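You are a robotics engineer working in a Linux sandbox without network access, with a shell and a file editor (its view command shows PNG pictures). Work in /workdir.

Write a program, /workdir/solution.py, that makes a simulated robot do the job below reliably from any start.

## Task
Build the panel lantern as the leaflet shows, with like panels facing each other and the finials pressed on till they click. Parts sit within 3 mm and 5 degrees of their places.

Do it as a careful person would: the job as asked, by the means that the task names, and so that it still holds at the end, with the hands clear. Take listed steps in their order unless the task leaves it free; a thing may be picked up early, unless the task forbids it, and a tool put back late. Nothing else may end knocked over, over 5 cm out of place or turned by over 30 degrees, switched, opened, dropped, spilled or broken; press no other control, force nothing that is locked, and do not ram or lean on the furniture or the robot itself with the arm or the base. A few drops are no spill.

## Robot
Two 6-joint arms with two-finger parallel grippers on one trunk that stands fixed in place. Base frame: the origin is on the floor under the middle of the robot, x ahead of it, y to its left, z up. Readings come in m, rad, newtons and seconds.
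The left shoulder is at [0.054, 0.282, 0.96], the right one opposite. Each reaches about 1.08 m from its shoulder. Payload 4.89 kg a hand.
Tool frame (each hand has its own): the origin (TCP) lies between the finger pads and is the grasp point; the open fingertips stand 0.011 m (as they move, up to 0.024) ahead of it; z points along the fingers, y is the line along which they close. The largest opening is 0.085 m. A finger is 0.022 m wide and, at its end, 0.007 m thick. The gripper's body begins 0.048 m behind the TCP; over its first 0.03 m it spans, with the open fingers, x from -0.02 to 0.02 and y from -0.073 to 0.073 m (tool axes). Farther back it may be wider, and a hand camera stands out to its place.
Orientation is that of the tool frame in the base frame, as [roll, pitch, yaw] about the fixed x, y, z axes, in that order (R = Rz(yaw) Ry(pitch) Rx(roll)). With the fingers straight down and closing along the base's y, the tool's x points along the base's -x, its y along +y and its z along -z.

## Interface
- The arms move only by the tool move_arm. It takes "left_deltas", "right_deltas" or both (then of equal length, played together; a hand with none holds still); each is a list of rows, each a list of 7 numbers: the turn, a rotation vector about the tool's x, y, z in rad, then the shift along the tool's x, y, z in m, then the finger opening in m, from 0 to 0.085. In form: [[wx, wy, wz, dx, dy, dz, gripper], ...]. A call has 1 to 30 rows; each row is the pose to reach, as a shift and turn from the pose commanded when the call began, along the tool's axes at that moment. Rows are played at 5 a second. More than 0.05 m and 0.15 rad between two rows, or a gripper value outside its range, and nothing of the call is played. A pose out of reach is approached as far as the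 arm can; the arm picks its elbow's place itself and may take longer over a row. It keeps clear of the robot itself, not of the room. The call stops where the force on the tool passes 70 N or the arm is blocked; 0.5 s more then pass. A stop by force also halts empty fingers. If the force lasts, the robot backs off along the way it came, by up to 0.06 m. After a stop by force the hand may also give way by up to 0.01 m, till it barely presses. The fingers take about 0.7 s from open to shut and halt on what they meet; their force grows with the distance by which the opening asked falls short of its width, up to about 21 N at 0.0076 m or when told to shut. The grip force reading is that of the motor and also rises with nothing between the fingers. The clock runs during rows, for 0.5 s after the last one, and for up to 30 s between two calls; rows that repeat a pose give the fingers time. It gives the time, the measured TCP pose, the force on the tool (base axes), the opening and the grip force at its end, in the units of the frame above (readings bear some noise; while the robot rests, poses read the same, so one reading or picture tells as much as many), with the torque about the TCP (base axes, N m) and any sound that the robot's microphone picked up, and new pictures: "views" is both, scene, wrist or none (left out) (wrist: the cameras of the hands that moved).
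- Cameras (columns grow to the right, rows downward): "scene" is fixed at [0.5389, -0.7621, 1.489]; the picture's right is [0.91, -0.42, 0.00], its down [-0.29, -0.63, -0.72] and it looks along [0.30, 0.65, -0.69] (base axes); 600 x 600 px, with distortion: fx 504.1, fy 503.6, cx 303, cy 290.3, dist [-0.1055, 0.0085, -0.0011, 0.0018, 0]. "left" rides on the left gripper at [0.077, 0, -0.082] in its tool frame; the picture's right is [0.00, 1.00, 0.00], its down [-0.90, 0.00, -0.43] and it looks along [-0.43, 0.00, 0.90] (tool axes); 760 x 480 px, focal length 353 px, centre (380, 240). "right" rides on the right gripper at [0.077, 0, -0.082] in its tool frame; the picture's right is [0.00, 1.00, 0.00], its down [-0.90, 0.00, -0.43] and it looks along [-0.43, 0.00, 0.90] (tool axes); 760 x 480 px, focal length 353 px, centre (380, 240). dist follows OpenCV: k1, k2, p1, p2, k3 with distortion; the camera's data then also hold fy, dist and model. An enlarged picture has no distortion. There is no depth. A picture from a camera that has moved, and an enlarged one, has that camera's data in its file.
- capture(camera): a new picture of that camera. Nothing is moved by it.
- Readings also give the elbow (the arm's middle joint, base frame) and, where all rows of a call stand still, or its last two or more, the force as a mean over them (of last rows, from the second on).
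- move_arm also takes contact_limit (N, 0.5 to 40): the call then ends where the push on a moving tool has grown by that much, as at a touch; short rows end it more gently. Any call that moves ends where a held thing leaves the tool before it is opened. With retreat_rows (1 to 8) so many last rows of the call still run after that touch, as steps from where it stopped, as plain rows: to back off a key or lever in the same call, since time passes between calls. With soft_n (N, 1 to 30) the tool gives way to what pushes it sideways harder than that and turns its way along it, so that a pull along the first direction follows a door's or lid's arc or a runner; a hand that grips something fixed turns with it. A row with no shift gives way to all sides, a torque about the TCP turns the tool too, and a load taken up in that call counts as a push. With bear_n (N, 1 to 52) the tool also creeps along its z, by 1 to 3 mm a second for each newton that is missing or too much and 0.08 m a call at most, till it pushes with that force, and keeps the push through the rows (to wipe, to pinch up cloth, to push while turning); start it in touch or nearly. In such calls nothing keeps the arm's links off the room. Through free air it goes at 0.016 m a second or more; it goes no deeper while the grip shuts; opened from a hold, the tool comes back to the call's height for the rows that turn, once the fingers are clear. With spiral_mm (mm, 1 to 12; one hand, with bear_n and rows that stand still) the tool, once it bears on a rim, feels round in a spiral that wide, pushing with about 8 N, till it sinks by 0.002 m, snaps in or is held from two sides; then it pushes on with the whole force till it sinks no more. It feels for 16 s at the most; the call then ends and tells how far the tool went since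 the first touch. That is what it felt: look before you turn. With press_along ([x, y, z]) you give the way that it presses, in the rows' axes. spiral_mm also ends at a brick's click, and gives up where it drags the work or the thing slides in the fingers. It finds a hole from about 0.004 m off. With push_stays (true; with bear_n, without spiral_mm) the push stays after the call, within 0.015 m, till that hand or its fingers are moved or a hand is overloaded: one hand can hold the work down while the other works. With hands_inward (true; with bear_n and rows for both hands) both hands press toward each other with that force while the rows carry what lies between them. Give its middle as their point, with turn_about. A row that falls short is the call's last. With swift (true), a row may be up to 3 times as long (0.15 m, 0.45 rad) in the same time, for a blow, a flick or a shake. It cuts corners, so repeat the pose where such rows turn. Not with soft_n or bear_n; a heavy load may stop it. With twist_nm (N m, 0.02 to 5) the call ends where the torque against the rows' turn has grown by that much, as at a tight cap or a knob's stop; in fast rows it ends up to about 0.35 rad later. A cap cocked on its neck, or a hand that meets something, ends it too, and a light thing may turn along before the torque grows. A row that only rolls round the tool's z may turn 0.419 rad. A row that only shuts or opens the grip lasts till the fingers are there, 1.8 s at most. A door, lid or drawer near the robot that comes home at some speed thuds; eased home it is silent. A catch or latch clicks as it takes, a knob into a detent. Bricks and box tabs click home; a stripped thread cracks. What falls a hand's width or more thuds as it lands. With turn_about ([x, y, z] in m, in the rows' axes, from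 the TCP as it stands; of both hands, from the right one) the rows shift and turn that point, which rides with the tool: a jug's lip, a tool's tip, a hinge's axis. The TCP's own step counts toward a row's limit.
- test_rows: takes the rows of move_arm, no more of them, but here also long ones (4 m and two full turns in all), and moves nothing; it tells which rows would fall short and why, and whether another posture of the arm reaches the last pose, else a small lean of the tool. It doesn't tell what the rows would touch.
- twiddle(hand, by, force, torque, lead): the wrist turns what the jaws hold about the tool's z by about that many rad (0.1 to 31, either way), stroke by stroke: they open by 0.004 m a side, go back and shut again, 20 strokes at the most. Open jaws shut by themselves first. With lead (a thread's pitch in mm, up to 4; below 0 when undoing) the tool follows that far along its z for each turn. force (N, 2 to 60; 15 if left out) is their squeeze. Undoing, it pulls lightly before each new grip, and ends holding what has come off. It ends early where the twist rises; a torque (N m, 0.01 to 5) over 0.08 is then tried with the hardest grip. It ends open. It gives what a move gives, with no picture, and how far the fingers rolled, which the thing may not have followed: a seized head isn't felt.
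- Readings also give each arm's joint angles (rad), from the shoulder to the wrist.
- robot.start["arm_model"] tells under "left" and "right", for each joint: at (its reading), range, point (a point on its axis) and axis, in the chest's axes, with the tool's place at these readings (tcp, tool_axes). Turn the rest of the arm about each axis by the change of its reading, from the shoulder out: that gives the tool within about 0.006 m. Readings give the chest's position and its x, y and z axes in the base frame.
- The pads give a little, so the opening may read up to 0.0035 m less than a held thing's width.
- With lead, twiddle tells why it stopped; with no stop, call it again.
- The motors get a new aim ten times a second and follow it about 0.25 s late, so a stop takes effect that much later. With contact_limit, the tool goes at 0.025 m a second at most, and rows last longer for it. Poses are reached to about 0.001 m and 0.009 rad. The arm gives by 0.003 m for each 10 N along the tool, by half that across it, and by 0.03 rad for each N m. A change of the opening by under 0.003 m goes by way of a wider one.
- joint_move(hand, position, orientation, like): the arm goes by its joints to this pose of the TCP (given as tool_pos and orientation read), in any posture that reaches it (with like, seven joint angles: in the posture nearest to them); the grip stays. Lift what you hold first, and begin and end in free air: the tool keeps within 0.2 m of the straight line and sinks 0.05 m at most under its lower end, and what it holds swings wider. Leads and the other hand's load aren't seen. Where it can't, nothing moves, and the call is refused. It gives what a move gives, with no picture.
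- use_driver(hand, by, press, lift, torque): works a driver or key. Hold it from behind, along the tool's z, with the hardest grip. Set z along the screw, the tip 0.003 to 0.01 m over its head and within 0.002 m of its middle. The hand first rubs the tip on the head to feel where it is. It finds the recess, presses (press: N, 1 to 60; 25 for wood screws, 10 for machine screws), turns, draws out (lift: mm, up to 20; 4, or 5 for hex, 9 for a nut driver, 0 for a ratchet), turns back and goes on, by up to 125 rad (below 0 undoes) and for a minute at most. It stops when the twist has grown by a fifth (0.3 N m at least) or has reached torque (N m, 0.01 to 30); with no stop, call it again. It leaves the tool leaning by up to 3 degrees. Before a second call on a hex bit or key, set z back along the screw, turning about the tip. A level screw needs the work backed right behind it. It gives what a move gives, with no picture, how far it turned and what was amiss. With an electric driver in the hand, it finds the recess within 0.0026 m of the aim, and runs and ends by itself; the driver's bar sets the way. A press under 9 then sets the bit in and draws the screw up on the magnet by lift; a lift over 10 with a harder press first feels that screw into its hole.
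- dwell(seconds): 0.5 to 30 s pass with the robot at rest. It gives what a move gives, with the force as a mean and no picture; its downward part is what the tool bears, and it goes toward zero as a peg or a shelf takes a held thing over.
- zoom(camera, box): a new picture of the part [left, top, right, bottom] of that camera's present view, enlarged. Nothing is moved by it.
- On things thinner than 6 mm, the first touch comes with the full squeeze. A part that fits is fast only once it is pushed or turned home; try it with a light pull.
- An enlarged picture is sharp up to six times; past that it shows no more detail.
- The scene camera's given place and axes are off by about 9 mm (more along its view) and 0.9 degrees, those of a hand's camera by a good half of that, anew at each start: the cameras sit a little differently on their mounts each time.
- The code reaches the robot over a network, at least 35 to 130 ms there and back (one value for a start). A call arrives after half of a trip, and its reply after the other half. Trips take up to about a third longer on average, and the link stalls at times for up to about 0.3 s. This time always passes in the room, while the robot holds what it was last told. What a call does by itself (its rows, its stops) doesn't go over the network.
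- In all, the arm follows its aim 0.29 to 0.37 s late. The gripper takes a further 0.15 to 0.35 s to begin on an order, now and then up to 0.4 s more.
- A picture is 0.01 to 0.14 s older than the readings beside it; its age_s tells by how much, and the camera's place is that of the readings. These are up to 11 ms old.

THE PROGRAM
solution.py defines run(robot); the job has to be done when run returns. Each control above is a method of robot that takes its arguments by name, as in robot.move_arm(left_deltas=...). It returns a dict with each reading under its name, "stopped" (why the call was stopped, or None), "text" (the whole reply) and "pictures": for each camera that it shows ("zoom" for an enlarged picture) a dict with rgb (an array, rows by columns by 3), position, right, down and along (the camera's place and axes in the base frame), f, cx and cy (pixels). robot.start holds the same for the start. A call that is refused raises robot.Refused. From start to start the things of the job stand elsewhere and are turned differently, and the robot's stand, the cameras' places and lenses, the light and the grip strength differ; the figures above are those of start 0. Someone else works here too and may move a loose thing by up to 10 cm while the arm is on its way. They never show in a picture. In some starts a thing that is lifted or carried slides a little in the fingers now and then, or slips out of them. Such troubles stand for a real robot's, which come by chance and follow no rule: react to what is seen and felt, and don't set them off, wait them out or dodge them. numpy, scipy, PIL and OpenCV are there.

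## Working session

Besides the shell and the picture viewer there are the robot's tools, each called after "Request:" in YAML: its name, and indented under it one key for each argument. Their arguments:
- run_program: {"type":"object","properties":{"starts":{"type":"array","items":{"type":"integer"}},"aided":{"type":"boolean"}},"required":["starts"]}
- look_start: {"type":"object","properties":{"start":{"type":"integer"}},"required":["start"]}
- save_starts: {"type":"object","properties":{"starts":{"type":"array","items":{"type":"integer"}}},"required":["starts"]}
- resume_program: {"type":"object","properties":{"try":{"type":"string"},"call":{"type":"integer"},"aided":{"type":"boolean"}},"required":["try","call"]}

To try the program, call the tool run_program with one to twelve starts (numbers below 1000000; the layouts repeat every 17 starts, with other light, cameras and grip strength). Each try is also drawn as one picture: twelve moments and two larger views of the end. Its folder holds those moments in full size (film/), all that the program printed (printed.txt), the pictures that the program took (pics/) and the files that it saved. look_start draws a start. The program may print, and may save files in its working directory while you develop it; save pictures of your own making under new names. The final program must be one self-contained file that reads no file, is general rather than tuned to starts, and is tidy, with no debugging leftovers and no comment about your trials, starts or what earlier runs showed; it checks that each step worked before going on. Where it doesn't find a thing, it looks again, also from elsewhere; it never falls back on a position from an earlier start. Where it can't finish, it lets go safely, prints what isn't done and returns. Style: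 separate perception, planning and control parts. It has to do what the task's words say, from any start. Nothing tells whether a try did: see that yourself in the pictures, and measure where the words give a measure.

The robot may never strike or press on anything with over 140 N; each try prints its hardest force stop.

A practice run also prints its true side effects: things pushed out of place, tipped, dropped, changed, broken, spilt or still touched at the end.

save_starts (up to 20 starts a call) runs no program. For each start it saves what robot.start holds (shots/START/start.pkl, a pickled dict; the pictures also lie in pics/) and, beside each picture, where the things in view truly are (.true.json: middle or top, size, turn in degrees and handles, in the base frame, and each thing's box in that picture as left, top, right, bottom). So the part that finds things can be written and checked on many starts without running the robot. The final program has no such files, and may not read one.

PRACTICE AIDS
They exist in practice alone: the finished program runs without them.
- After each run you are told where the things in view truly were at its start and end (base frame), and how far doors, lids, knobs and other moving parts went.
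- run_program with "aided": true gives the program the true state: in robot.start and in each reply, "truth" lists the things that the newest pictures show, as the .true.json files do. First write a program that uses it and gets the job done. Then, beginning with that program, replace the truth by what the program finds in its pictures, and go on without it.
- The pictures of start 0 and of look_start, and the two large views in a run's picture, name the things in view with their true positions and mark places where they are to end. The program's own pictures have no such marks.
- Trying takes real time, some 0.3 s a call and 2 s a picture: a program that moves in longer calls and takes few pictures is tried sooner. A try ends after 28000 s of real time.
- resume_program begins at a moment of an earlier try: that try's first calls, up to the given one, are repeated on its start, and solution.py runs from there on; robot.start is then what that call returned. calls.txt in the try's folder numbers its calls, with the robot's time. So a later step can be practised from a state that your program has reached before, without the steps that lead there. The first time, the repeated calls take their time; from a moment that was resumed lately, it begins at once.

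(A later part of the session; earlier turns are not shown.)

```bash
cd /workdir/work; cat src/e1_grasps.py src/e2_paths.py
```

```text
# ======================================================================================
# Planning: where the parts belong, and how to take them there
# ======================================================================================

BUILD_ORDER = [(CANDLE, 0), (CHIMNEY, 0), *((POST, k) for k in range(4)), (BLUE_PANEL, 0), (BLUE_PANEL, 1),
               (RED_PANEL, 2), (RED_PANEL, 3), (CROWN, 0), (DIFFUSER, 0), *((FINIAL, k) for k in range(4))]
SLOTS = ((0, 1), (2, 3), (0, 2), (1, 3))  # the pairs of posts between which the panels go
PANELS = (BLUE_PANEL, RED_PANEL)
CROWN_LEVEL = SHOULDER - TENON


def drawn_seat(shape, number):
    """A part's place in the frame of the base."""
    posts = np.multiply(QUADRANTS, PITCH)
    if shape in PANELS:
        a, b = posts[list(SLOTS[number])]
        return shift(*(a + b) / 2) @ turn(UP, 90 * (a[0] == b[0]))
    return {POST: shift(*posts[number], -TENON), CROWN: shift(z=CROWN_LEVEL),
            DIFFUSER: shift(z=CROWN_LEVEL + CROWN_HEIGHT - PLUG_HEIGHT),
            FINIAL: shift(*posts[number], CROWN_LEVEL + CROWN_HEIGHT)}.get(shape, np.eye(4))


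def spanning(frame_near, drawn, measured):
    """The frame, shifted and turned on the level, that lays the drawn points best on the measured ones."""
    a, b = (points[:, :2] - points[:, :2].mean(0) for points in (drawn, apply(np.linalg.inv(frame_near), measured)))
    turned = frame_near @ turn(UP, np.degrees(np.arctan2(np.sum(a[:, 0] * b[:, 1] - a[:, 1] * b[:, 0]), np.sum(a * b))))
    return moved(turned, (measured - apply(turned, drawn)).mean(0) * [1, 1, 0])


class Spot:
    """A plain place where a part may be set down."""

    supports, posts = (), ()

    def __init__(self, shape, home, depth=0.008):
        self.shape, self.home, self.depth, self.hover = shape, home, depth, depth + 0.02

    @property
    def mouth(self):
        """The part's pose when it begins to go in."""
        return moved(self.home, self.depth * UP)

    @property
    def points(self):
        """The region where the part meets its place, to be looked at."""
        own = corners(self.shape.boxes)
        low, high = own.min(0) - 0.008, own.max(0) + 0.008
        return apply(self.mouth, corners(block((low[0], high[0]), (low[1], high[1]), (0.001, 0.025))))

    def track(self, drop=0.0, lean=0.0):
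        """The part's poses on its way in: hovering, entering, engaged and ready to be let go. At the
        end of the arm's reach a panel leans toward the robot, and its posts give way with it."""
        home, mouth = self.home, self.mouth
        axis = EX * np.sign(home[0, 1])
        entering, leaning = mouth @ turn(axis, 2.6 * lean), home @ turn(axis, lean) @ np.linalg.inv(home)
        return np.array([moved(entering, (self.hover - self.depth) * UP), entering,
                         leaning @ moved(mouth, -min(0.03, 0.7 * self.depth) * UP), leaning @ moved(home, drop * UP)])


class Seat(Spot):
    """A part's place on the lantern, as given by the parts that are there already."""

    def __init__(self, scene, shape, number):
        self.scene, self.shape, self.number = scene, shape, number
        self.depth, self.hover = HANDLING[shape].depth, HANDLING[shape].hover
        posts = {CROWN: range(4), FINIAL: [number]}.get(shape, SLOTS[number] if shape in PANELS else [])
        self.posts = [scene.built[POST, k] for k in posts]
        self.supports = [scene.built[CROWN, 0] if shape in (DIFFUSER, FINIAL) else scene.base, *self.posts]
        self.drawn_posts = np.array([drawn_seat(POST, k)[:3, 3] for k in posts])

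    @property
    def tops(self):
        return np.array([apply(post.pose, POST_HEIGHT * UP) for post in self.posts])

    @property
    def home(self):
        """The part's pose when it is in."""
        frame_below = self.supports[0].pose @ np.linalg.inv(drawn_seat(self.supports[0].shape, 0))
        home = frame_below @ drawn_seat(self.shape, self.number)
        return moved(home, (self.tops[0] - home[:3, 3]) * [1, 1, 0]) if self.shape is FINIAL else home

    @property
    def mouth(self):
        """Posts have some play, so it is their pins or the tops of their grooves that count."""
        if len(self.posts) < 2:
            return super().mouth
        meeting = self.tops
        if self.shape in PANELS:
            grooves = [post.pose @ POST.turns @ (0.007, 0, SHOULDER, 1) for post in self.posts]
            meeting = np.array([min(ends[:, :3], key=lambda end: np.linalg.norm(end - meeting.mean(0))) for ends in grooves])
        below = spanning(self.scene.base.pose, self.drawn_posts, meeting)
        return moved(below @ drawn_seat(self.shape, self.number), self.depth * UP)

    def misfit(self, part):
        """How far the part's middle is from where it belongs, and by how much it is tilted."""
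        tilt = angle_between(part.pose[:3, 2], self.home[:3, 2])
        return (np.linalg.norm(part.middle - Part(self.shape, self.home).middle),
                min(tilt, 180 - tilt) if self.shape is CHIMNEY else tilt)


@dataclass
class Handling:
    width: float  # of the part between the pads
    depth: float  # by which it sinks into its place
    hover: float  # height over its place at which it is measured
    grips: np.ndarray  # tool poses in the part's frame
    costs: np.ndarray
    styles: tuple  # how far above its place it may be let go and how it may lean, the gentlest first

    @property
    def opening(self):
        return min(self.width + 0.018, WIDE_OPEN)


def handling(shape, width, depth, hover, tilts, floors, overshoots=(0.009,), spots=(np.eye(4),), styles=((0, 0),)):
    """All grips that lean by one of the tilts, with the pads' lowest corner at one of the floors and
    their tips so far past one of the spots. What comes earlier in each list is preferred."""
    found = []
    for tilt, roll, *options in itertools.product(tilts, (0, 180), *map(enumerate, (floors, overshoots, spots))):
        ranks, (floor, overshoot, spot) = zip(*options)
        height = floor + overshoot * np.cos(np.radians(tilt)) + FINGER_WIDTH / 2 * np.sin(np.radians(tilt))
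        grip = spot @ shift(z=height) @ turn(EY, -tilt) @ FINGERS_DOWN @ turn(UP, roll)
        cost = np.dot(ranks, (0.3, 0.4, 0)) + 12 * abs(spot[0, 3]) + ((tilt - 30) / 55) ** 2
        found.append((grip @ shift(z=overshoot - fingertips(width)), cost))
    grips, costs = map(np.array, zip(*found))
    free = clearance(carried(hand_boxes(width), grips), shape.boxes) > 0.002
    return Handling(width, depth, hover, grips[free], costs[free], styles)


HANDLING = {
    CANDLE: handling(CANDLE, 0.038, RING_HEIGHT, 0.025, range(0, 91, 15), [0.0095]),
    CHIMNEY: handling(CHIMNEY, 0.0508, RING_HEIGHT, 0.055, range(0, 91, 15), [0.035]),
    POST: handling(POST, 0.018, TENON, 0.035, (25, 40, 55, 70, 80, 90), (0.105, 0.075), (0.009, 0.004)),
    CROWN: handling(CROWN, 0.033, POST_HEIGHT - SHOULDER, 0.037, range(0, 61, 15), [-0.004], [0],
                    [shift(y=-0.0586), shift(y=0.0586)]),
    DIFFUSER: handling(DIFFUSER, 0.018, PLUG_HEIGHT, 0.028, range(0, 61, 15), [0.012],
                       spots=[turn(UP, heading) for heading in range(0, 90, 15)]),
    FINIAL: handling(FINIAL, 0.02, 0.012, 0.025, range(0, 136, 15), [0.003], (0.009, 0.006, 0.003)),
    **{panel: handling(panel, PANEL_THICKNESS, CROWN_LEVEL, 0.15, (0, 15, 30, 45, 55, 65, 71, 76),
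                       PANEL_HEIGHT - np.array([0.024, 0.017, 0.011]), spots=[shift(x) for x in (0, -0.015, -0.028)],
                       styles=((0, 0), (0.012, 0), (0.024, 0), (0.024, 1.5), (0.032, 2.5), (0.06, 3.5)))
       for panel in PANELS}}
LEAST_REACH = 0.004


def withdrawn(poses, share=1.0):
    """The tool poses drawn back and up in the plane of the pads, from where the hand comes to a part."""
    closing = poses[..., :3, 1]
    return moved(poses, 0.06 * share * unit(unit(UP - closing * closing[..., 2:]) - poses[..., :3, 2]))


def reach_cost(slack):
    return np.where(slack > LEAST_REACH, 2 * ramp(slack, 0.06, 0) ** 2, np.inf)


def station_costs(side, shape, shut, obstacles):
    """The cost of each track of tool poses, at whose last pose a part is taken or left."""
    how = HANDLING[shape]
    opened = np.stack([withdrawn(shut[:, -1], share) for share in (0, 0.4, 1)], 1)
    costs = reach_cost(joints_for(side, np.concatenate([shut, opened], 1))[1].min(1))
    for stations, opening in ((opened, how.opening), (shut, how.width)):
        for fingers, least, ample in ((True, 0.0008, 0.005), (False, 0.003, 0.014)):
            live = np.isfinite(costs)
            stack = stations[live].reshape(-1, 4, 4)
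            bulk = carried(finger_boxes(opening), stack) if fingers else arm_boxes(side, stack, hand_boxes(opening))
            gaps = clearance(bulk, obstacles, ample).reshape(-1, stations.shape[1]).min(1)
            costs[live] += np.where(gaps > least, (0.3 if fingers else 0.7) * ramp(gaps, ample, least), np.inf)
    return costs


def best_turns(side, shape, track, turns, grips, obstacles):
    """For each grip, which of a part's equivalent turns suits the arm best on this track, and its cost."""
    tools = track @ turns[:, None] @ grips[:, None, None]
    costs = station_costs(side, shape, tools.reshape(-1, *track.shape), obstacles).reshape(tools.shape[:2])
    costs += 0.05 * abs(joints_for(side, tools[:, :, -1])[0] - joints_for(side, HOMES[side])[0]).sum(-1)
    return turns[costs.argmin(1)], costs.min(1)


def lift_height(part, obstacles):
    """How far a part has to go straight up to be free."""
    heights = np.array([0.02, 0.03, 0.045, 0.06, 0.09, 0.12, 0.15])
    lifted = carried(part.shape.boxes, moved(np.tile(part.pose, (len(heights), 1, 1)), np.outer(heights, UP)))
    return heights[np.argmax(clearance(lifted, obstacles) > 0.006)]


@dataclass
class Transfer:
    cost: float
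    side: str
    part: Part
    grip: np.ndarray  # the tool's pose in the part's frame, after the part's turn at either end
    pick_turn: np.ndarray
    place: Spot = None
    place_turn: np.ndarray = None
    style: tuple = (0, 0)

    @property
    def pick(self):
        return self.part.pose @ self.pick_turn @ self.grip

    @property
    def track(self):
        return self.place.track(*self.style) @ self.place_turn


def plan_picks(part, obstacles):
    """The ways in which the arms can take the part."""
    how, height = HANDLING[part.shape], lift_height(part, obstacles)
    track, picks = np.array([moved(part.pose, share * height * UP) for share in (1, 0.25, 0)]), []
    for side in SIDES:
        turns, costs = best_turns(side, part.shape, track, part.shape.turns, how.grips, obstacles)
        picks += [Transfer(cost, side, part, grip, pick_turn)
                  for cost, grip, pick_turn in zip(costs + how.costs, how.grips, turns) if np.isfinite(cost)]
    return picks


def plan_transfers(picks, place, obstacles):
    """The picks by which a part can also be taken to this place, the best first."""
    shape, transfers = place.shape, []
    upright = shape.turns[shape.turns[:, 2, 2] > 0]
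    for style in HANDLING[shape].styles:
        toll = np.dot(style, (80, 0.5))
        for side in SIDES:
            bound = min((transfer.cost for transfer in transfers), default=np.inf)
            chosen = [pick for pick in picks if pick.side == side and pick.cost + toll < bound + 1]
            if chosen:
                grips = np.array([pick.grip for pick in chosen])
                turns, costs = best_turns(side, shape, place.track(*style), upright, grips, obstacles)
                transfers += [replace(pick, cost=pick.cost + cost + toll, place=place, place_turn=place_turn, style=style)
                              for pick, place_turn, cost in zip(chosen, turns, costs) if np.isfinite(cost)]
    return sorted(transfers, key=lambda transfer: transfer.cost)


def finished_lantern(scene):
    return join(*(carried(shape.boxes, scene.base.pose @ drawn_seat(shape, k)) for shape, k in BUILD_ORDER))


def free_spots(scene, part):
    """Places for the part on the board in front of the base: the most open ones upright, then as it lies."""
    floor = scene.floor(*np.reshape(np.meshgrid((-0.165, -0.135), np.arange(-0.33, 0.09, 0.03)), (2, -1)))
    floor = floor[np.linalg.norm(floor - part.middle, axis=1) > 0.05]
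    for axes in (scene.site[:3, :3], part.pose[:3, :3]):
        there = Part(part.shape, frame(axes=axes))
        poses = moved(np.tile(there.pose, (len(floor), 1, 1)), floor - (*there.middle[:2], corners(there.boxes)[:, 2].min()))
        room = clearance(carried(part.shape.boxes, poses), scene.things(part), 0.04)
        yield from (Spot(part.shape, poses[k]) for k in np.argsort(0.1 * abs(floor[:, 1]) - room)[:3] if room[k] > 0.012)


# ======================================================================================
# Planning: ways through the air, and places to look from
# ======================================================================================

HOMES = {side: shift(0.48, 0.52 * sign, 1.12) @ FINGERS_DOWN for side, sign in SIDES.items()}
TRAVEL_MARGIN = 0.018


def distance_between(a, b):
    """A length for the way between poses, in which turns count as they do for the hand's body."""
    cosine = (np.sum(a[..., :3, :3] * b[..., :3, :3], axis=(-1, -2)) - 1) / 2
    return np.linalg.norm((a - b)[..., :3, 3], axis=-1) + 0.15 * np.arccos(np.clip(cosine, -1, 1))


def swing(side, start, goal, shares):
    """The tool poses and arm boxes at these shares of an even move of the joints."""
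    first, last = joints_for(side, np.array([start, goal]))[0]
    return posture(side, first + np.outer(shares, last - first))


def swing_rows(side, start, goal):
    """The poses of a move of the joints that starts and ends gently and keeps the limits of a row."""
    for count in itertools.count(2):
        speeds = np.minimum(3, np.minimum(np.arange(count) + 1, count - np.arange(count)))
        poses = swing(side, start, goal, np.r_[0, np.cumsum(speeds) / speeds.sum()])[0]
        steps = np.linalg.norm(difference(poses[:-1], poses[1:]).reshape(-1, 2, 3), axis=2)
        if (steps.max(0) < (0.046, 0.14)).all():
            return [*poses[1:-1], goal]


def plan_route(side, start, goal, rigid, obstacles):
    """The poses through which the arm, with these boxes on its tool, swings to the goal, or None."""
    ends = np.array([start, goal])
    end_gaps = clearance(arm_boxes(side, ends, rigid), obstacles)

    def passable(a, b):
        poses, links = swing(side, a, b, np.linspace(0, 1, 2 + int(distance_between(a, b) / 0.015)))
        allowed = np.minimum(end_gaps, 0.8 * end_gaps) - 0.0015 + 0.1 * distance_between(ends, poses[:, None])
        gaps = clearance(np.concatenate([links, carried(rigid, poses)], 1), obstacles, TRAVEL_MARGIN)
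        return (gaps >= np.minimum(allowed.min(1), TRAVEL_MARGIN)).all()

    def exits(pose):
        back = unit((SHOULDER_POINT * [1, SIDES[side], 1] - pose[:3, 3]) * [1, 1, 0])
        vias = [moved(pose, up * UP + far * back)
                for up, far in ((0.04, 0), (0.08, 0.015), (0.13, 0.01), (0.13, 0.05), (0.2, 0.08), (0.06, 0.08), (0.16, 0.2))]
        vias.append(pose @ shift(z=-0.1))
        return [pose] + [via for via in vias if joints_for(side, via)[1] > LEAST_REACH and passable(pose, via)]

    if joints_for(side, goal)[1] < LEAST_REACH / 2:
        return None
    if passable(start, goal):
        return [goal]
    routes = [[start, *middle, goal] for middle in itertools.product(exits(start), exits(goal))]
    routes.sort(key=lambda route: distance_between(np.array(route[:-1]), np.array(route[1:])).sum())
    for _, out, into, _ in routes[1:]:
        if passable(out, into):
            return [pose for pose in (out, into) if pose is not start and pose is not goal] + [goal]
    return None


SIGHT = CAMERA_MOUNT[:3, :3] @ unit(np.array([0, -0.13, 1]))  # a line of sight that the fingers leave free
LOOK_TURNS = np.array([turn(UP, heading) @ turn(EY, -tilt) @ FINGERS_DOWN @ turn(UP, roll)
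                       for heading in range(-120, 121, 20) for tilt in (-15, 5, 22, 40, 55, 70)
                       for roll in (0, -50, 50, -95, 95, -140, 140)])


def plan_views(side, now, points, distance, earlier, rigid, obstacles, blockers, steepness=0.35):
    """Tool poses from which the camera sees the points, the best first. They are about that far off,
    at least that steep, and across the earlier lines of sight."""
    ranges = np.repeat([distance, 1.35 * distance], len(LOOK_TURNS))
    turns = np.tile(LOOK_TURNS, (2, 1, 1))
    sights = turns[:, :3, :3] @ SIGHT
    eyes = points.mean(0) - ranges[:, None] * sights
    poses = moved(turns, eyes - turns[:, :3, :3] @ CAMERA_MOUNT[:3, 3])
    joints, slack = joints_for(side, poses)
    costs = reach_cost(slack - 0.01) / 2 + ranges / distance + 0.1 * abs(joints - joints_for(side, now)[0]).sum(1)
    costs[-sights[:, 2] < steepness] = np.inf
    for sight in earlier:
        costs += 2.5 * (sights @ sight) ** 4
    best = np.argsort(costs)[:min(250, np.isfinite(costs).sum())]
    best = best[clearance(arm_boxes(side, poses[best], rigid), obstacles, 0.022) > 0.02]
    for k in best:
        local = apply(np.linalg.inv(poses[k] @ CAMERA_MOUNT), points)
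        outside = (abs(local[:, :2]) > local[:, 2:] * (1.0, 0.64)).any(1)
        costs[k] += 4 * np.mean(outside | hidden(eyes[k], points, join(blockers, carried(rigid, poses[k]))))
    return poses[best[np.argsort(costs[best])]]


class Search:
    """Chooses where to try a part next, from where it has been tried in vain."""

    def __init__(self, spread=0.0007, play=0.0005):
        self.play = play
        self.places = np.random.default_rng(0).standard_t(4, (400, 3)) * [spread, spread, 0]
        self.weights = np.ones(len(self.places))
        self.offset = np.zeros(3)

    def rule_out(self, offset):
        self.weights *= 1 - 0.9 * np.exp(-np.sum((self.places - offset)[:, :2] ** 2, 1) / self.play ** 2 / 2)
        nearness = np.exp(-np.sum((self.places - self.places[:, None]) ** 2, 2) / self.play ** 2 / 2)
        self.offset = self.places[np.argmax(nearness @ self.weights)]
```

```bash
cd /workdir/work; cat src/c1_robot.py src/c2_scene.py src/d1_views.py
```

```text
# ======================================================================================
# The robot's build: kinematics and bulk of an arm (the right one mirrors the left one)
# ======================================================================================

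SIDES = {'left': 1, 'right': -1}
SHOULDER_POINT = np.array([0.06, 0.42, 0.96])
UPPER_ARM, FOREARM, WRIST_OFFSET, WRIST_LINK, HAND_LENGTH = 0.425, 0.392, 0.134, 0.1, 0.242
JOINT_LOW = np.array([-2.9, -1.6, -0.1, -1.08, 0.2, -2.9])
JOINT_HIGH = np.array([2.9, 1.9, 2.6, 4.7, 2.9, 2.9])
WIDE_OPEN, FINGER_WIDTH = 0.085, 0.022
FINGERS_DOWN = frame(axes=np.diag([-1.0, 1.0, -1.0]))
CAMERA_MOUNT = frame((0.077, 0, -0.082), np.array([[0, 1, 0], [-0.9025, 0, -0.4307], [-0.4307, 0, 0.9025]]).T)


def arm_plane(heading):
    out = np.stack([np.cos(heading), np.sin(heading), 0 * heading], -1)
    return out, np.cross(UP, out)


def joints_for(side, poses):
    """Joint angles (rad) for tool poses, and the length of reach left over (below 0: out of reach)."""
    mirror = np.array([1, SIDES[side], 1])
    x, z, tcp = (poses[..., :3, k] * mirror for k in (0, 2, 3))
    wrist = tcp - HAND_LENGTH * z - SHOULDER_POINT
    distance = np.maximum(np.hypot(wrist[..., 0], wrist[..., 1]), WRIST_OFFSET)
    heading = np.arctan2(wrist[..., 1], wrist[..., 0]) + np.arcsin(WRIST_OFFSET / distance)
    out, across = arm_plane(heading)
    link = unit(np.cross(z, across))
    joint = wrist - WRIST_LINK * link
    ahead, height = np.sum(joint * out, -1), joint[..., 2]
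    stretch = np.hypot(ahead, height)
    elbow = np.arccos(np.clip((stretch ** 2 - UPPER_ARM ** 2 - FOREARM ** 2) / (2 * UPPER_ARM * FOREARM), -1, 1))
    lift = np.arctan2(ahead, height) - np.arctan2(FOREARM * np.sin(elbow), UPPER_ARM + FOREARM * np.cos(elbow))
    joints = np.stack([-heading, lift, elbow, lift + elbow - np.arctan2(-link[..., 2], np.sum(link * out, -1)),
                       np.arccos(np.clip(-np.sum(z * across, -1), -1, 1)),
                       np.arctan2(np.sum(np.cross(link, x) * z, -1), -np.sum(link * x, -1))], -1)
    within = np.minimum(joints - JOINT_LOW, JOINT_HIGH - joints).min(-1)
    return joints, np.minimum(UPPER_ARM + FOREARM - stretch, 0.3 * within)


def posture(side, joints):
    """The tool poses for a stack of joint angles, and boxes round the forearm and the wrist."""
    q = joints.T[..., None]
    mirror = np.array([1, SIDES[side], 1])
    out, across = arm_plane(-joints[:, 0])
    elbow = SHOULDER_POINT + UPPER_ARM * (np.sin(q[1]) * out + np.cos(q[1]) * UP)
    joint = elbow + FOREARM * (np.sin(q[1] + q[2]) * out + np.cos(q[1] + q[2]) * UP)
    link = np.cos(q[1] + q[2] - q[3]) * out - np.sin(q[1] + q[2] - q[3]) * UP
    bend = joint - WRIST_OFFSET * across
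    wrist = bend + WRIST_LINK * link
    z = -across * np.cos(q[4]) - np.cross(link, across) * np.sin(q[4])
    x = np.cross(z, link) * np.sin(q[5]) - link * np.cos(q[5])
    poses = np.tile(np.eye(4), (len(joints), 1, 1))
    poses[:, :3] = np.stack([x * mirror, np.cross(z * mirror, x * mirror), z * mirror,
                             (wrist + HAND_LENGTH * z) * mirror], -1)
    links = np.stack([beams(elbow, joint, across, 0.1, 0.1),
                      beams(joint + 0.06 * across, bend, link, 0.085, 0.085),
                      beams(bend - 0.06 * link, wrist, across, 0.08, 0.08),
                      beams(wrist - 0.06 * z, wrist + 0.07 * z, link, 0.08, 0.08)], 1)
    links[:, :, :4] *= mirror
    return poses, links


def fingertips(opening):
    """How far the fingertips stand ahead of the tool's origin."""
    return 0.024 - 0.013 * (opening / WIDE_OPEN) ** 2


def finger_boxes(opening):
    """The outer halves of the fingers, in the tool's frame."""
    tip, face, across = fingertips(opening), opening / 2, (-FINGER_WIDTH / 2, FINGER_WIDTH / 2)
    return join(*(block(across, (s * face, s * (face + thickness)), (tip - back, tip - front))
                  for s in (-1, 1) for thickness, front, back in ((0.007, 0, 0.037), (0.013, 0.007, 0.045))))


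def hand_boxes(opening):
    """The rest of the gripper, and its camera."""
    tip, face = fingertips(opening), opening / 2
    boxes = [drum(0.039, -0.18, -0.085), block((-0.02, 0.02), (-0.04, 0.04), (-0.09, -0.051)),
             block((0.068, 0.102), (-0.02, 0.02), (-0.112, -0.078)),
             block((0.03, 0.08), (-0.01, 0.01), (-0.118, -0.094)),
             block((-0.058, -0.03), (-0.02, 0.02), (-0.118, -0.08))]
    for s in (-1, 1):
        root, knuckle = np.array([0, s * (face + 0.012), tip - 0.042]), np.array([0, s * (0.056 + 0.2 * face), -0.068])
        boxes += [beams(root, knuckle, EX, 0.028, 0.02)[None],
                  beams(root, np.array([0, s * 0.014, -0.07]), EX, 0.038, 0.012)[None],
                  block((-0.014, 0.014), (s * 0.03, knuckle[1] + s * 0.008), (-0.09, -0.06))]
    return join(*boxes)


def arm_boxes(side, poses, rigid):
    """The arm's bulk at a stack of tool poses; `rigid` are the boxes that ride with the tool."""
    return np.concatenate([posture(side, joints_for(side, poses)[0])[1], carried(rigid, poses)], 1)


# ======================================================================================
# The scene: what is known to stand where
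# ======================================================================================

@dataclass(eq=False)
class Part:
    shape: Shape
    pose: np.ndarray

    @property
    def boxes(self):
        return carried(self.shape.boxes, self.pose)

    @property
    def middle(self):
        return apply(self.pose, UP * self.shape.height / 2)

    @property
    def points(self):
        """The corners of a box round the part, and its middle."""
        own = corners(self.shape.boxes)
        return np.vstack([apply(self.pose, corners(block(*zip(own.min(0), own.max(0))))), self.middle])


class Scene:
    def __init__(self, site):
        self.site = site
        self.base = Part(BASE, site)
        self.parts = [self.base]
        self.built = {}  # (shape, number of its place) -> part
        self.unexplored = join()  # space to keep out of while it is not known what is in it

    def loose(self, shape):
        return [part for part in self.parts if part.shape is shape and part not in self.built.values()]

    def things(self, *without):
        return join(carried(HOLDERS, self.site), *(part.boxes for part in self.parts if part not in without))

    def obstacles(self, *without):
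        return join(carried(GROUND, self.site), self.unexplored, self.things(*without))

    def floor(self, x, y):
        """The points on the board or the table at these places of the board's plan."""
        on_board = (x > BOARD_X[0]) & (x < BOARD_X[1]) & (abs(y) < BOARD_Y[1])
        return apply(self.site, np.stack([x, y, np.where(on_board, BOARD_LEVEL, TABLE_LEVEL)], -1))


# ======================================================================================
# Perception: pictures, and fitting a shape's edges to them
# ======================================================================================

TABLE_COLOUR, BOARD_COLOUR = np.array([165.0, 103.0, 88.0]), np.array([204.0, 200.0, 159.0])
GAMMA = 2.2


class Camera:
    """What is learnt about a hand's camera: its colour balance, the error of its mount, and the
    offset that takes its arm's readings into the frame that both arms share."""

    def __init__(self):
        self.gain, self.error, self.offset = np.ones(3), np.eye(4), np.eye(4)

    def balance(self, rgb):
        """Scales the colours so that the red table top, and then the pale board, look as they are."""
        pixels = rgb[::3, ::3].reshape(-1, 3).astype(float)
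        table = (pixels[:, 0] > 1.25 * pixels[:, 1:].max(1)) & (pixels[:, 0] > 0.4 * np.median(pixels))
        if table.sum() > 300:
            self.gain = TABLE_COLOUR / np.median(pixels[table], axis=0)
        greener, bluer, bright = tints(pixels * self.gain)
        board = (abs(greener) < 0.12) & (abs(bluer + 0.23) < 0.11) & (bright > 150)
        if board.sum() > 300:
            self.gain = BOARD_COLOUR / np.median(pixels[board], axis=0)


class View:
    """A picture, with the boxes of the robot that may have been in front of things."""

    def __init__(self, picture, camera, robot_boxes):
        self.rgb, self.camera, self.robot_boxes = np.ascontiguousarray(picture['rgb'], np.uint8), camera, robot_boxes
        axes = np.column_stack([picture[name] for name in ('right', 'down', 'along')])
        self.given_pose = frame(picture['position'], Rotation.from_matrix(axes).as_matrix())
        self.focal, self.centre = picture['f'], np.array([picture['cx'], picture['cy']]) - 0.5

    @property
    def pose(self):
        return self.camera.offset @ self.given_pose @ self.camera.error

    @property
    def eye(self):
        return self.pose[:3, 3]

    def project(self, points, border=2):
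        """Pixels, depths and whether the points are in the picture."""
        local = apply(np.linalg.inv(self.pose), points)
        pixels = self.centre + self.focal * local[..., :2] / np.maximum(local[..., 2:], 1e-3)
        inside = ((pixels > border) & (pixels < np.array(self.rgb.shape[1::-1]) - 1 - border)).all(-1)
        return pixels, local[..., 2], inside & (local[..., 2] > 0.02)

    def light(self, pixels):
        """Balanced linear light at a 2-d array of pixels. Blurred edges keep their place in it."""
        table = (np.arange(256)[:, None, None] * self.camera.gain) ** GAMMA
        return cv2.remap(cv2.LUT(self.rgb, table.astype(np.float32)), pixels.astype(np.float32), None,
                         cv2.INTER_LINEAR, borderMode=cv2.BORDER_REPLICATE)

    def colours(self, pixels):
        return self.light(pixels) ** (1 / GAMMA)

    def uncovered(self, points, boxes):
        """The points' pixels, and whether these are in the picture and show none of the boxes."""
        mask = np.zeros(self.rgb.shape[:2], np.uint8)
        ends = corners(join(boxes, self.robot_boxes)).reshape(-1, 8, 1, 3)
        ahead = self.project(ends)[1][..., None] - 0.01
        cuts = np.clip(ahead / (ahead - ahead.swapaxes(1, 2) + 1e-12), 0, 1)
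        outlines, depths, _ = self.project((ends + cuts * (ends.swapaxes(1, 2) - ends)).reshape(-1, 64, 3))
        for outline, in_front in zip(outlines, depths > 0.009):
            if in_front.any():
                cv2.fillConvexPoly(mask, cv2.convexHull(outline[in_front].astype(np.int32)), 1)
        pixels, _, inside = self.project(points)
        mask = cv2.remap(cv2.dilate(mask, np.ones((5, 5))), pixels.astype(np.float32), None, cv2.INTER_NEAREST)
        return pixels, inside & (mask == 0)


def tints(colours):
    """Log ratios of green to red and of blue to green, and the brightness."""
    red, green, blue = np.moveaxis(colours + 4, -1, 0)
    return np.log(green / red), np.log(blue / green), colours.max(-1)


def likeness(colours, hue):
    """How well colours match the material, from 0 to 1."""
    greener, bluer, bright = tints(colours)
    if hue == WHITE:
        return ramp(bluer, -0.19, -0.11) * ramp(abs(greener - 0.04), 0.2, 0.12) * ramp(bright, 60, 100)
    if hue == GOLD:
        return ramp(bluer, -0.5, -0.8) * ramp(greener, -0.55, -0.4)
    if hue == BLUE:
        return ramp(greener, 0.2, 0.5)
    if hue == RED:
        return ramp(greener, -0.3, -0.6) * ramp(bluer, 0.05, 0.25)
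    return ramp(abs(greener + 0.03), 0.16, 0.09) * ramp(abs(bluer + 0.28), 0.18, 0.11)


@dataclass
class Trace:
    """Edge points of a shape in pictures, each with the picture's edges across it."""
    slopes: np.ndarray  # pixels across the edge for each unit of the six pose parameters
    offsets: np.ndarray  # where the picture's edges lie, in pixels
    strengths: np.ndarray  # how well each of them suits, from 0 to 1
    blur: np.ndarray  # pixels within which a well fitted edge lies
    outer: np.ndarray

    def support(self, steps, widths):
        """The support of each edge point by each of its picture edges, after steps of the pose."""
        miss = (steps @ self.slopes.T)[..., None] - self.offsets
        return self.strengths * np.exp(-0.5 * (miss / widths[:, None]) ** 2)


def trace(shape, pose, view, obstacles, pivot, sigma, share, peaks=6):
    """Looks across the shape's visible edges, as far as this share of the pose's uncertainty asks for."""
    points, normals, hues, outer = shape.outline(apply(np.linalg.inv(pose), view.eye))
    points, normals = apply(pose, points), normals @ pose[:3, :3].T
    pixels, depths, inside = view.project(points, 4)
    blockers = join(obstacles, view.robot_boxes, carried(shape.boxes, pose))
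    seen = np.flatnonzero(inside)
    seen = seen[~hidden(view.eye, points[seen], blockers)]
    if len(seen) < 5:
        return None
    points, normals, hues, outer, pixels, depths = (a[seen] for a in (points, normals, hues, outer, pixels, depths))
    flat = normals @ view.pose[:3, :2]
    across, scale = unit(flat), view.focal / depths
    rate = normals * (scale / np.linalg.norm(flat, axis=1))[:, None]
    slopes = np.c_[rate @ pivot[:3, :3], np.cross(points - pivot[:3, 3], rate) @ pivot[:3, :3]] * sigma

    reach = 3 * share * np.linalg.norm(slopes, axis=1) + 3
    half = int(min(reach.max(), 90)) + 4
    scan = np.arange(-half, half + 1)
    line = pixels[:, None] + scan[:, None] * across[:, None]
    along = (across[:, ::-1] * [1, -1] * np.clip(0.0004 * scale, 0.5, 1.5)[:, None])[:, None]
    light = view.light(np.vstack([line + k * along for k in range(-2, 3)])).reshape(5, *line.shape[:2], 3).mean(0)
    colours = light ** (1 / GAMMA)
    gradient = np.linalg.norm(ndimage.gaussian_filter1d(light, 0.9, axis=1, order=1), axis=2)
    before, here, after = gradient[:, 3:-5], gradient[:, 4:-4], gradient[:, 5:-3]
    offsets = scan[4:-4] + 0.5 * (after - before) / np.maximum(2 * here - before - after, 1e-9)
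    contrast = here / (GAMMA * (colours[:, 4:-4].mean(2) + 20) ** GAMMA)
    strengths = ramp(contrast, 0.008, 0.03) * (0.3 + 0.7 * contrast / (contrast + 0.05))
    strengths *= (here > before) & (here >= after) & (abs(scan[4:-4]) < reach[:, None])
    for hue in set(hues) - {WOOD}:
        match = likeness(colours, hue)
        inner, beyond = np.maximum(match[:, :-8], match[:, 2:-6]), np.minimum(match[:, 8:], match[:, 6:-2])
        suits = np.where(outer[:, None], (0.2 + 0.8 * inner) * (1 - 0.6 * beyond), 0.15 + 0.35 * inner)
        strengths *= np.where(hues[:, None] == hue, suits, 1)
    best = np.argsort(-strengths, axis=1)[:, :peaks]
    return Trace(slopes, np.clip(np.take_along_axis(offsets, best, 1), -half, half),
                 np.take_along_axis(strengths, best, 1), np.hypot(0.6, 0.0002 * scale), outer)


def align(edges, so_far, share, rng):
    """The step of the pose, in units of its uncertainty, that lays the edges best on the pictures."""
    spread = share * np.linalg.norm(edges.slopes, axis=1)
    steps = np.zeros((1, 6))
    if np.median(spread / edges.blur) > 1:
        trials = np.vstack([steps, share * rng.normal(size=(2500, 6)) * rng.uniform(0.5, 1.5, (2500, 1))])
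        some = rng.permutation(len(spread))[:250]
        grid = np.linspace(-4, 4, 81) * spread[some, None]
        miss = (grid[..., None] - edges.offsets[some, None]) / np.hypot(0.3 * spread, edges.blur)[some, None, None]
        table = (edges.strengths[some, None] * np.exp(-0.5 * miss ** 2)).max(2)
        cells = np.clip(np.rint(trials @ edges.slopes[some].T * (10 / (spread[some] + 1e-9)) + 40), 0, 80)
        votes = table[np.arange(len(some)), cells.astype(int)].mean(1) - 0.004 * np.sum((trials + so_far) ** 2, 1)
        steps = np.vstack([steps, trials[np.argsort(-votes)[:15]]])
    for narrowing in (0.3, 0.3, 0.22, 0.16, 0.11, 0.08, 0.05, 0.03, 0, 0):
        widths = np.hypot(narrowing * spread, edges.blur)
        weights = edges.support(steps, widths)
        weights = weights / (weights.sum(2, keepdims=True) + 0.2) / (4 * widths[:, None] ** 2)
        information = (edges.slopes.T * weights.sum(2)[:, None]) @ edges.slopes
        pull = (weights * edges.offsets).sum(2) @ edges.slopes - so_far
        steps = np.linalg.solve(information + np.eye(6), pull[..., None])[..., 0]
    votes = edges.support(steps, 1.3 * edges.blur).max(2).mean(1) - 0.004 * np.sum((steps + so_far) ** 2, 1)
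    return steps[np.argmax(votes)], information[np.argmax(votes)]


@dataclass
class Fit:
    pose: np.ndarray
    score: float = 0.0  # share of the silhouette that the pictures bear out
    count: int = 0  # edge points in view
    information: np.ndarray = field(default_factory=lambda: np.zeros((6, 6)))  # in the pivot's axes


def fit(shape, guess, views, obstacles, metres, degrees, pivot=None):
    """Fits a shape to the views. The guess is uncertain by so many metres along, and degrees about,
    the axes of the pivot (the guess itself unless given)."""
    pivot = guess if pivot is None else pivot
    sigma = np.r_[np.multiply(metres, np.ones(3)), np.radians(degrees) * np.ones(3)]
    rng = np.random.default_rng(0)
    pose, so_far = guess, np.zeros(6)
    for share in (1, 0.3, 0.05):
        traces = [vars(t).values() for view in views if (t := trace(shape, pose, view, obstacles, pivot, sigma, share))]
        if not traces:
            return Fit(guess)
        edges = Trace(*map(np.concatenate, zip(*traces)))
        step, information = align(edges, so_far, share, rng)
        pose = pivot @ displacement(step * sigma) @ np.linalg.solve(pivot, pose)
        pivot, so_far = moved(pivot, pivot[:3, :3] @ (step * sigma)[:3]), so_far + step
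    support = edges.support(step, 1.6 * edges.blur).max(1)
    score = np.average(support, weights=np.where(edges.outer, 1, 0.2))
    return Fit(pose, score, len(support), information / np.outer(sigma, sigma))
```

```bash
cd /workdir/work; cat src/d2_survey.py; cat dev.py; cat build.py
```

```text
# ======================================================================================
# Perception: finding the board, calibrating the cameras, finding loose parts
# ======================================================================================

def find_board(views, level=0.76, cell=0.004):
    """The board's rough frame, from matching its plan to a map of light wood; None if it isn't seen."""
    xs, ys = np.arange(0.3, 1.4, cell), np.arange(-0.9, 0.9, cell)
    points = np.stack([*np.meshgrid(xs, ys, indexing='ij'), np.full((len(xs), len(ys)), level)], -1)
    wood = np.zeros(points.shape[:2], np.float32)
    for view in views:
        pixels, _, inside = view.project(points)
        colours = view.colours(pixels)
        wood += (inside & (colours.max(-1) > 60)) * (2 * likeness(colours, WOOD) - 1)
    grid = np.stack(np.meshgrid(*(cell * np.arange(-n, n + 1) for n in (75, 125)), 0, indexing='ij'), -1)[:, :, 0]
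    best, site = 0.35, None
    for heading in range(-30, 31, 2):
        x, y, _ = np.moveaxis(apply(turn(UP, -heading), grid), -1, 0)
        beyond = np.maximum(abs(x - np.mean(BOARD_X)) - np.ptp(BOARD_X) / 2, abs(y) - BOARD_Y[1])
        crown = np.maximum(abs(x - CROWN_REST[0, 3]), abs(y - CROWN_REST[1, 3]))
        plan = (beyond < 0) * 2.0 - (beyond < 0.04)
        plan[(np.maximum(abs(x), abs(y)) < 0.075) | ((crown < 0.075) & (crown > 0.042))] = -2
        plan[(y > 0.12) & (y < 0.35) & (beyond < 0)] = 0
        match = cv2.matchTemplate(np.clip(wood, -1, 1), plan.astype(np.float32), cv2.TM_CCORR) / abs(plan).sum()
        i, j = np.unravel_index(match.argmax(), match.shape)
        if match[i, j] > best:
            best, site = match[i, j], shift(xs[i + 75], ys[j + 125], level + 0.018) @ turn(UP, heading)
    return site


def calibrate(views, site, obstacles):
    """Corrects the cameras' mounts and the arms' offsets so that all views agree on the base and the
    crown. Returns the poses of these two, or None if too few views bear them out."""
    cameras = list(dict.fromkeys(view.camera for view in views))
    sigma = np.r_[0.02, 0.02, 0.01, 0.001, 0.001, 0.05, 0.003, 0.003, 0.0003, 0.03,
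                  np.tile(np.repeat([0.006, 0.012, 0.001, 0.001], 3), len(cameras))]

    def unpack(scaled):
        """Sets the cameras' corrections and gives the poses."""
        v = scaled * sigma
        for camera, (error, offset) in zip(cameras, v[10:].reshape(-1, 2, 6)):
            camera.error, camera.offset = displacement(error), site @ displacement(offset) @ np.linalg.inv(site)
        base = site @ displacement(v[:6])
        return {BASE: base, CROWN: base @ CROWN_REST @ displacement(np.r_[v[6:9], 0, 0, v[9]])}

    def misfits(scaled):
        poses = unpack(scaled)
        wanted = np.array([poses[shape] for _, shape, _, _ in sightings])
        misses = difference(np.array([view.pose @ seen for view, _, seen, _ in sightings]), wanted)
        return np.r_[scaled, np.einsum('nij,nj->ni', [root for *_, root in sightings], misses).ravel()]

    state = np.zeros(len(sigma))
    for metres, degrees in ((0.007, 1.0), (0.0015, 0.4)):
        sightings, poses = [], unpack(state)
        for view, shape in itertools.product(views, (BASE, CROWN)):
            found = fit(shape, poses[shape], [view], carried(obstacles, poses[BASE]), metres, degrees)
            if found.score > 0.45 and found.count > 60:
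                root = np.linalg.cholesky(found.information + 1e-3 * np.eye(6)).T
                sightings.append((view, shape, np.linalg.solve(view.pose, found.pose), root))
        if min(len({view for view, *_ in sightings if view.camera is camera}) for camera in cameras) < 2:
            return None
        state = least_squares(misfits, state, loss='soft_l1', max_nfev=30).x
    return unpack(state)


def find_leaflet(views, scene):
    """The leaflet, as the place behind the board where its sheet covers most white."""
    sheet = np.array([(0.59 * up, 0.21 * across, 0.81 * up) for up in (0.012, 0.05, 0.12) for across in (-0.93, 0, 0.93)])
    round_it = np.vstack([sheet[:3] - 0.025 * EX, sheet[3::3] - 0.03 * EY, sheet[5::3] + 0.03 * EY])
    rng = np.random.default_rng(0)
    best, spread = np.array([0.2, 0, 0]), np.array([0.08, 0.25, 0.25])
    for _ in range(4):
        trials = np.vstack([best, best + spread * rng.normal(size=(1500, 3))])
        poses = scene.site @ displacement(np.insert(trials, [2, 2, 2], [TABLE_LEVEL, 0, 0], axis=1))
        points = np.vstack([sheet, round_it]) @ poses[:, :3, :3].swapaxes(1, 2) + poses[:, None, :3, 3]
        white = share_of(WHITE, points, views, scene.things())
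        votes = white[:, :len(sheet)].mean(1) - white[:, len(sheet):].mean(1)
        best, spread = trials[votes.argmax()], 0.4 * spread
    if votes.max() < 0.2:
        return None
    return Part(LEAFLET, fit(LEAFLET, poses[votes.argmax()], views, scene.things(), (0.01, 0.01, 0.001), (0.1, 0.1, 3)).pose)


def share_of(hue, points, views, known):
    """For a 2-d array of points, the share of the views that show this material there."""
    votes, seen = np.zeros((2, *points.shape[:2]))
    for view in views:
        pixels, free = view.uncovered(points, known)
        votes += free * likeness(view.colours(pixels), hue)
        seen += free
    return votes / (seen + 0.4)


def spots(shape, views, scene, cell=0.005):
    """Places on the table where there may be such a part, the likeliest first."""
    height, size = BULK[shape]
    floor = scene.floor(*np.meshgrid(np.arange(*TABLE_X, cell), np.arange(*TABLE_Y, cell)))
    share = share_of(shape.hue, floor + height * UP, views, scene.things())
    inner, outer = (ndimage.gaussian_filter(share, width * size / cell, mode='constant') for width in (0.3, 0.9))
    blob = inner - 0.7 * outer
    peaks = (blob == ndimage.maximum_filter(blob, round(size / cell))) & (blob > 0.12)
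    return floor[peaks][np.argsort(-blob[peaks])]


def rack_colours(views, scene):
    """The shapes of the panels in the rack: the two that look bluest are the blue ones."""
    face = np.array([(x, 0, z) for x in (-0.035, 0, 0.035) for z in (0.05, 0.08, 0.11)])
    rests = scene.site @ np.array(PANEL_RESTS)
    blueness = []
    for k, rest in enumerate(rests):
        others = join(scene.things(), *carried(BLUE_PANEL.boxes, np.delete(rests, k, 0)))
        points = apply(rest, face)[None]
        blueness.append(np.sum(share_of(BLUE, points, views, others) - share_of(RED, points, views, others)))
    return [BLUE_PANEL if rank >= 2 else RED_PANEL for rank in np.argsort(np.argsort(blueness))]


def resting(shape, tilts, headings=(0,), radius=None):
    """Ways in which a part comes to rest: a pose on the floor, and how many degrees it may be off."""
    rests = [(turn(UP, heading) @ shift(z=0.0002 * tilt), (tilt, tilt, 15)) for tilt in tilts for heading in headings]
    if radius:
        rests += [(turn(UP, heading) @ shift(z=radius) @ turn(EY, 90) @ shift(z=-shape.height / 2), (4, 4, 15))
                  for heading in range(0, 180 if shape is CHIMNEY else 360, 45)]
    return rests


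# The height and the width of each loose part's bulk.
BULK = {DIFFUSER: (0.009, 0.08), CHIMNEY: (0.035, 0.045), CANDLE: (0.02, 0.035), FINIAL: (0.012, 0.016)}
RESTS = {DIFFUSER: resting(DIFFUSER, [8], (0, 30, 60)), CHIMNEY: resting(CHIMNEY, (1, 10), radius=0.025),
         CANDLE: resting(CANDLE, (1, 14), radius=0.019), FINIAL: resting(FINIAL, [1], radius=0.01)}
SURE = 0.5  # the least score of a fit that is believed


def identify(shape, spot, views, known):
    """The best fit of a part that rests near this point of the floor."""
    spread = 0.003 + 0.1 * BULK[shape][1]
    near = sorted((view for view in views if view.project(spot, 10)[2]),
                  key=lambda view: np.linalg.norm(view.eye - spot) / view.focal)[:4]
    best = Fit(None)
    for rest, degrees in RESTS[shape]:
        guess = Part(shape, moved(rest, spot))
        found = fit(shape, guess.pose, near, known, (spread, spread, 0.004), degrees, frame(guess.middle))
        if found.score > best.score + 0.02:
            best = found
        if best.score > 0.78:
            break
    return best


def find_parts(shape, count, places, views, scene):
    """Adds up to so many parts of this shape to the scene, from these places. Returns the new parts."""
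    found = []
    for spot in places:
        found.append(identify(shape, spot, views, scene.things()))
        if sum(result.score > 0.65 for result in found) == count:
            break
    parts = []
    for result in sorted(found, key=lambda result: -result.score):
        if result.score > SURE and len(parts) < count:
            part = Part(shape, result.pose)
            if all(np.linalg.norm(part.middle - other.middle) > 0.018 for other in scene.parts):
                parts.append(part)
                scene.parts.append(part)
    return parts


# By how much a part that others are set on may have shifted (m) and turned since it was last seen.
PLAY = {BASE: ((0.001, 0.001, 0.0006), (0.1, 0.1, 0.5)), POST: (0.0006, (0.8, 0.8, 3)), CROWN: (0.001, 0.5)}


def refit(part, views, scene, metres, degrees, pivot=None, least=SURE):
    """Updates a part's pose from the views, searching wider if need be. Returns the fit, if it is believed."""
    for width in (1, 2.5):
        found = fit(part.shape, part.pose, views, scene.things(part), np.multiply(metres, width),
                    np.multiply(degrees, width), pivot)
        if found.score > least:
            part.pose = found.pose
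            return found
    return None


# ---- development wrapper (not part of the final program) ----
import pickle as _pk, time as _tm, traceback as _tb, os as _os, resource as _rs
np.set_printoptions(suppress=True,precision=1,linewidth=220)
_L=open('log.txt','w',buffering=1); _D={'views':[],'fits':[],'truth':[]}; _S={'t':0,'depth':0,'n':0,'job':None,'truth':[],'tag':''}
def _log(*a): print('%6.1f'%_S['t'],' '*_S['depth'],*a,file=_L)
def _rel(p):
    j=_S['job']; return (np.asarray(p)-(j.scene.site[:3,3] if j else 0))*1000
class _Robot:
    def __init__(s,r): s.r=r; s.start=r.start; s.Refused=r.Refused
    def move_arm(s,**k):
        r=s.r.move_arm(**k); _S['t']=r['t']; _S['n']+=1; _S['last']=(k,r); return r
    def zoom(s,**k):
        r=s.r.zoom(**k); _S['n']+=1; _S['truth']=r.get('truth') or []; _D['truth'].append(_S['truth']); return r
_play=Arm.play
def _p(self,poses,**o):
    try: return _play(self,poses,**o)
    finally:
        k,r=_S['last']; d=difference(poses[-1],self.pose)
        _log('#%d'%_S['n'],self.side[0],'%d rows'%len(poses),_rel(self.pose[:3,3]),'e',(self.pose-poses[-1])[:3,3]*1000,'%.2f'%np.degrees(np.linalg.norm(d[3:])),'F',np.array(r[self.side+'_wrist_force']),'w%.1f'%(self.width*1000),'sl%.0f'%(1000*joints_for(self.side,self.pose)[1]),o or '',('load',_rel(self.load.pose[:3,3])) if self.load else '',(r['stopped'] or '')[:70].replace('the force on the tool changed by as much as was asked','touch'),*[l for l in r['text'].split('\n') if not l.startswith(('left','right','chest','t:','stopped'))])
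Arm.play=_p
_look=Arm.look
def _lk(self,points,rb):
    v=_look(self,points,rb); v.id=len(_D['views']); _os.makedirs('v',exist_ok=True); cv2.imwrite('v/%03d.png'%v.id,v.rgb[:,:,::-1],[cv2.IMWRITE_PNG_COMPRESSION,1])
    _D['views'].append(dict(side=self.side,given_pose=v.given_pose,focal=v.focal,centre=v.centre,robot_boxes=v.robot_boxes,tag=_S['tag'],t=_S['t']))
    _log('view',v.id,self.side[0],'f%.0f'%v.focal,'eye',_rel(v.eye)); return v
Arm.look=_lk
_fit=fit
def fit(shape,guess,views,obstacles,metres,degrees,pivot=None):
    f=_fit(shape,guess,views,obstacles,metres,degrees,pivot)
    who=_tb.extract_stack(limit=3); who=who[-2].name if who[-2].name!='refit' else who[-3].name
    if who not in('calibrate','identify'):
        a,b=Part(shape,guess),Part(shape,f.pose); tr=_near(b)
        _log('fit',len(_D['fits']),shape.name,[v.id for v in views],'%.2f/%d'%(f.score,f.count),'mid',_rel(b.middle),'d0',(f.pose-guess)[:3,3]*1000,'dR',np.degrees(guess[:3,:3]@difference(guess,f.pose)[3:]),'tilt%.1f'%angle_between(f.pose[:3,2],UP),tr)
    _D['fits'].append(dict(shape=shape.name,guess=guess,views=[v.id for v in views],obstacles=obstacles.astype(np.float32),metres=metres,degrees=degrees,pivot=pivot,pose=f.pose,score=f.score,who=who,tag=_S['tag']))
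    return f
def _near(b):
    T=[t for t in _S['truth'] if b.shape.name.split()[-1] in t['name']]
    if not T: return ''
    t=min(T,key=lambda t:np.linalg.norm(t['centre']-b.middle)); return 'TRUE-fit %s t%s'%((t['centre']-b.middle)*1000,t.get('tilt'))
def _desc(x):
    if isinstance(x,Part): return '%s@%s t%.0f'%(x.shape.name,_rel(x.middle).round(),angle_between(x.pose[:3,2],UP))
    if isinstance(x,Shape): return x.name
    if isinstance(x,Arm): return x.side
    if isinstance(x,Transfer): return '%s %s t%.0f%s c%.1f %s'%(_desc(x.part),x.side,angle_between(x.grip[:3,2],-UP),'^' if x.grip[2,0]>0.01 else '',x.cost,x.style)
    if isinstance(x,Search): return str(x.offset*1000)
    if isinstance(x,Fit): return 'Fit %.2f %s'%(x.score,None if x.pose is None else _rel(x.pose[:3,3]))
    if isinstance(x,(bool,int,float,np.bool_)): return str(x)
    if isinstance(x,list) and x and isinstance(x[0],Part): return ', '.join(map(_desc,x))
    return ''
def _wrap(f,name):
    def g(*a,**k):
        if name=='install': _S['tag']='%s%d'%(a[1].name,a[2])
        _log('>',name,*filter(None,map(_desc,a))); _S['depth']+=1
        try: r=f(*a,**k)
        except Exception as e: _S['depth']-=1; _log('!',name,repr(e)); raise
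        _S['depth']-=1
        if _desc(r): _log('<',name,_desc(r))
        return r
    return g
for _c,_ns in ((Job,'survey search inspect carry_out set_aside clear_the_way install'),(Hands,'park pick confirm measure insert plunge send_home release')):
    for _n in _ns.split():
        if hasattr(_c,_n): setattr(_c,_n,_wrap(getattr(_c,_n),_n))
identify=_wrap(identify,'identify'); find_parts=_wrap(find_parts,'find_parts')
_init=Job.__init__
def _ji(s,r): _S['job']=s; _init(s,r)
Job.__init__=_ji
_run=run
def run(robot):
    try: _run(_Robot(robot))
    except Exception: _log(_tb.format_exc()); print(_tb.format_exc()[-600:])
    finally:
        j=_S['job']; _D['cams']={k:(a.camera.gain,a.camera.error,a.camera.offset) for k,a in j.hands.arms.items()}; _D['site']=j.scene.site
        _D['parts']=[(p.shape.name,p.pose) for p in j.scene.parts]
        _pk.dump(_D,open('dev.pkl','wb')); m='t %.0f s, cpu %.0f s, %d views, %d calls, %d MB'%(_S['t'],_tm.process_time(),len(_D['views']),_S['n'],_rs.getrusage(0).ru_maxrss/1024); _log(m); print(m)
import glob,sys
src=''.join(open(f).read() for f in sorted(glob.glob('/workdir/work/src/[a-y]*.py'))).rstrip()+'\n'
open('/workdir/work/sol.py','w').write(src)
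if len(sys.argv)>1:
    for extra in sys.argv[2:]: src+='\n\n'+open(extra).read()
    open('/workdir/solution.py','w').write(src)
```

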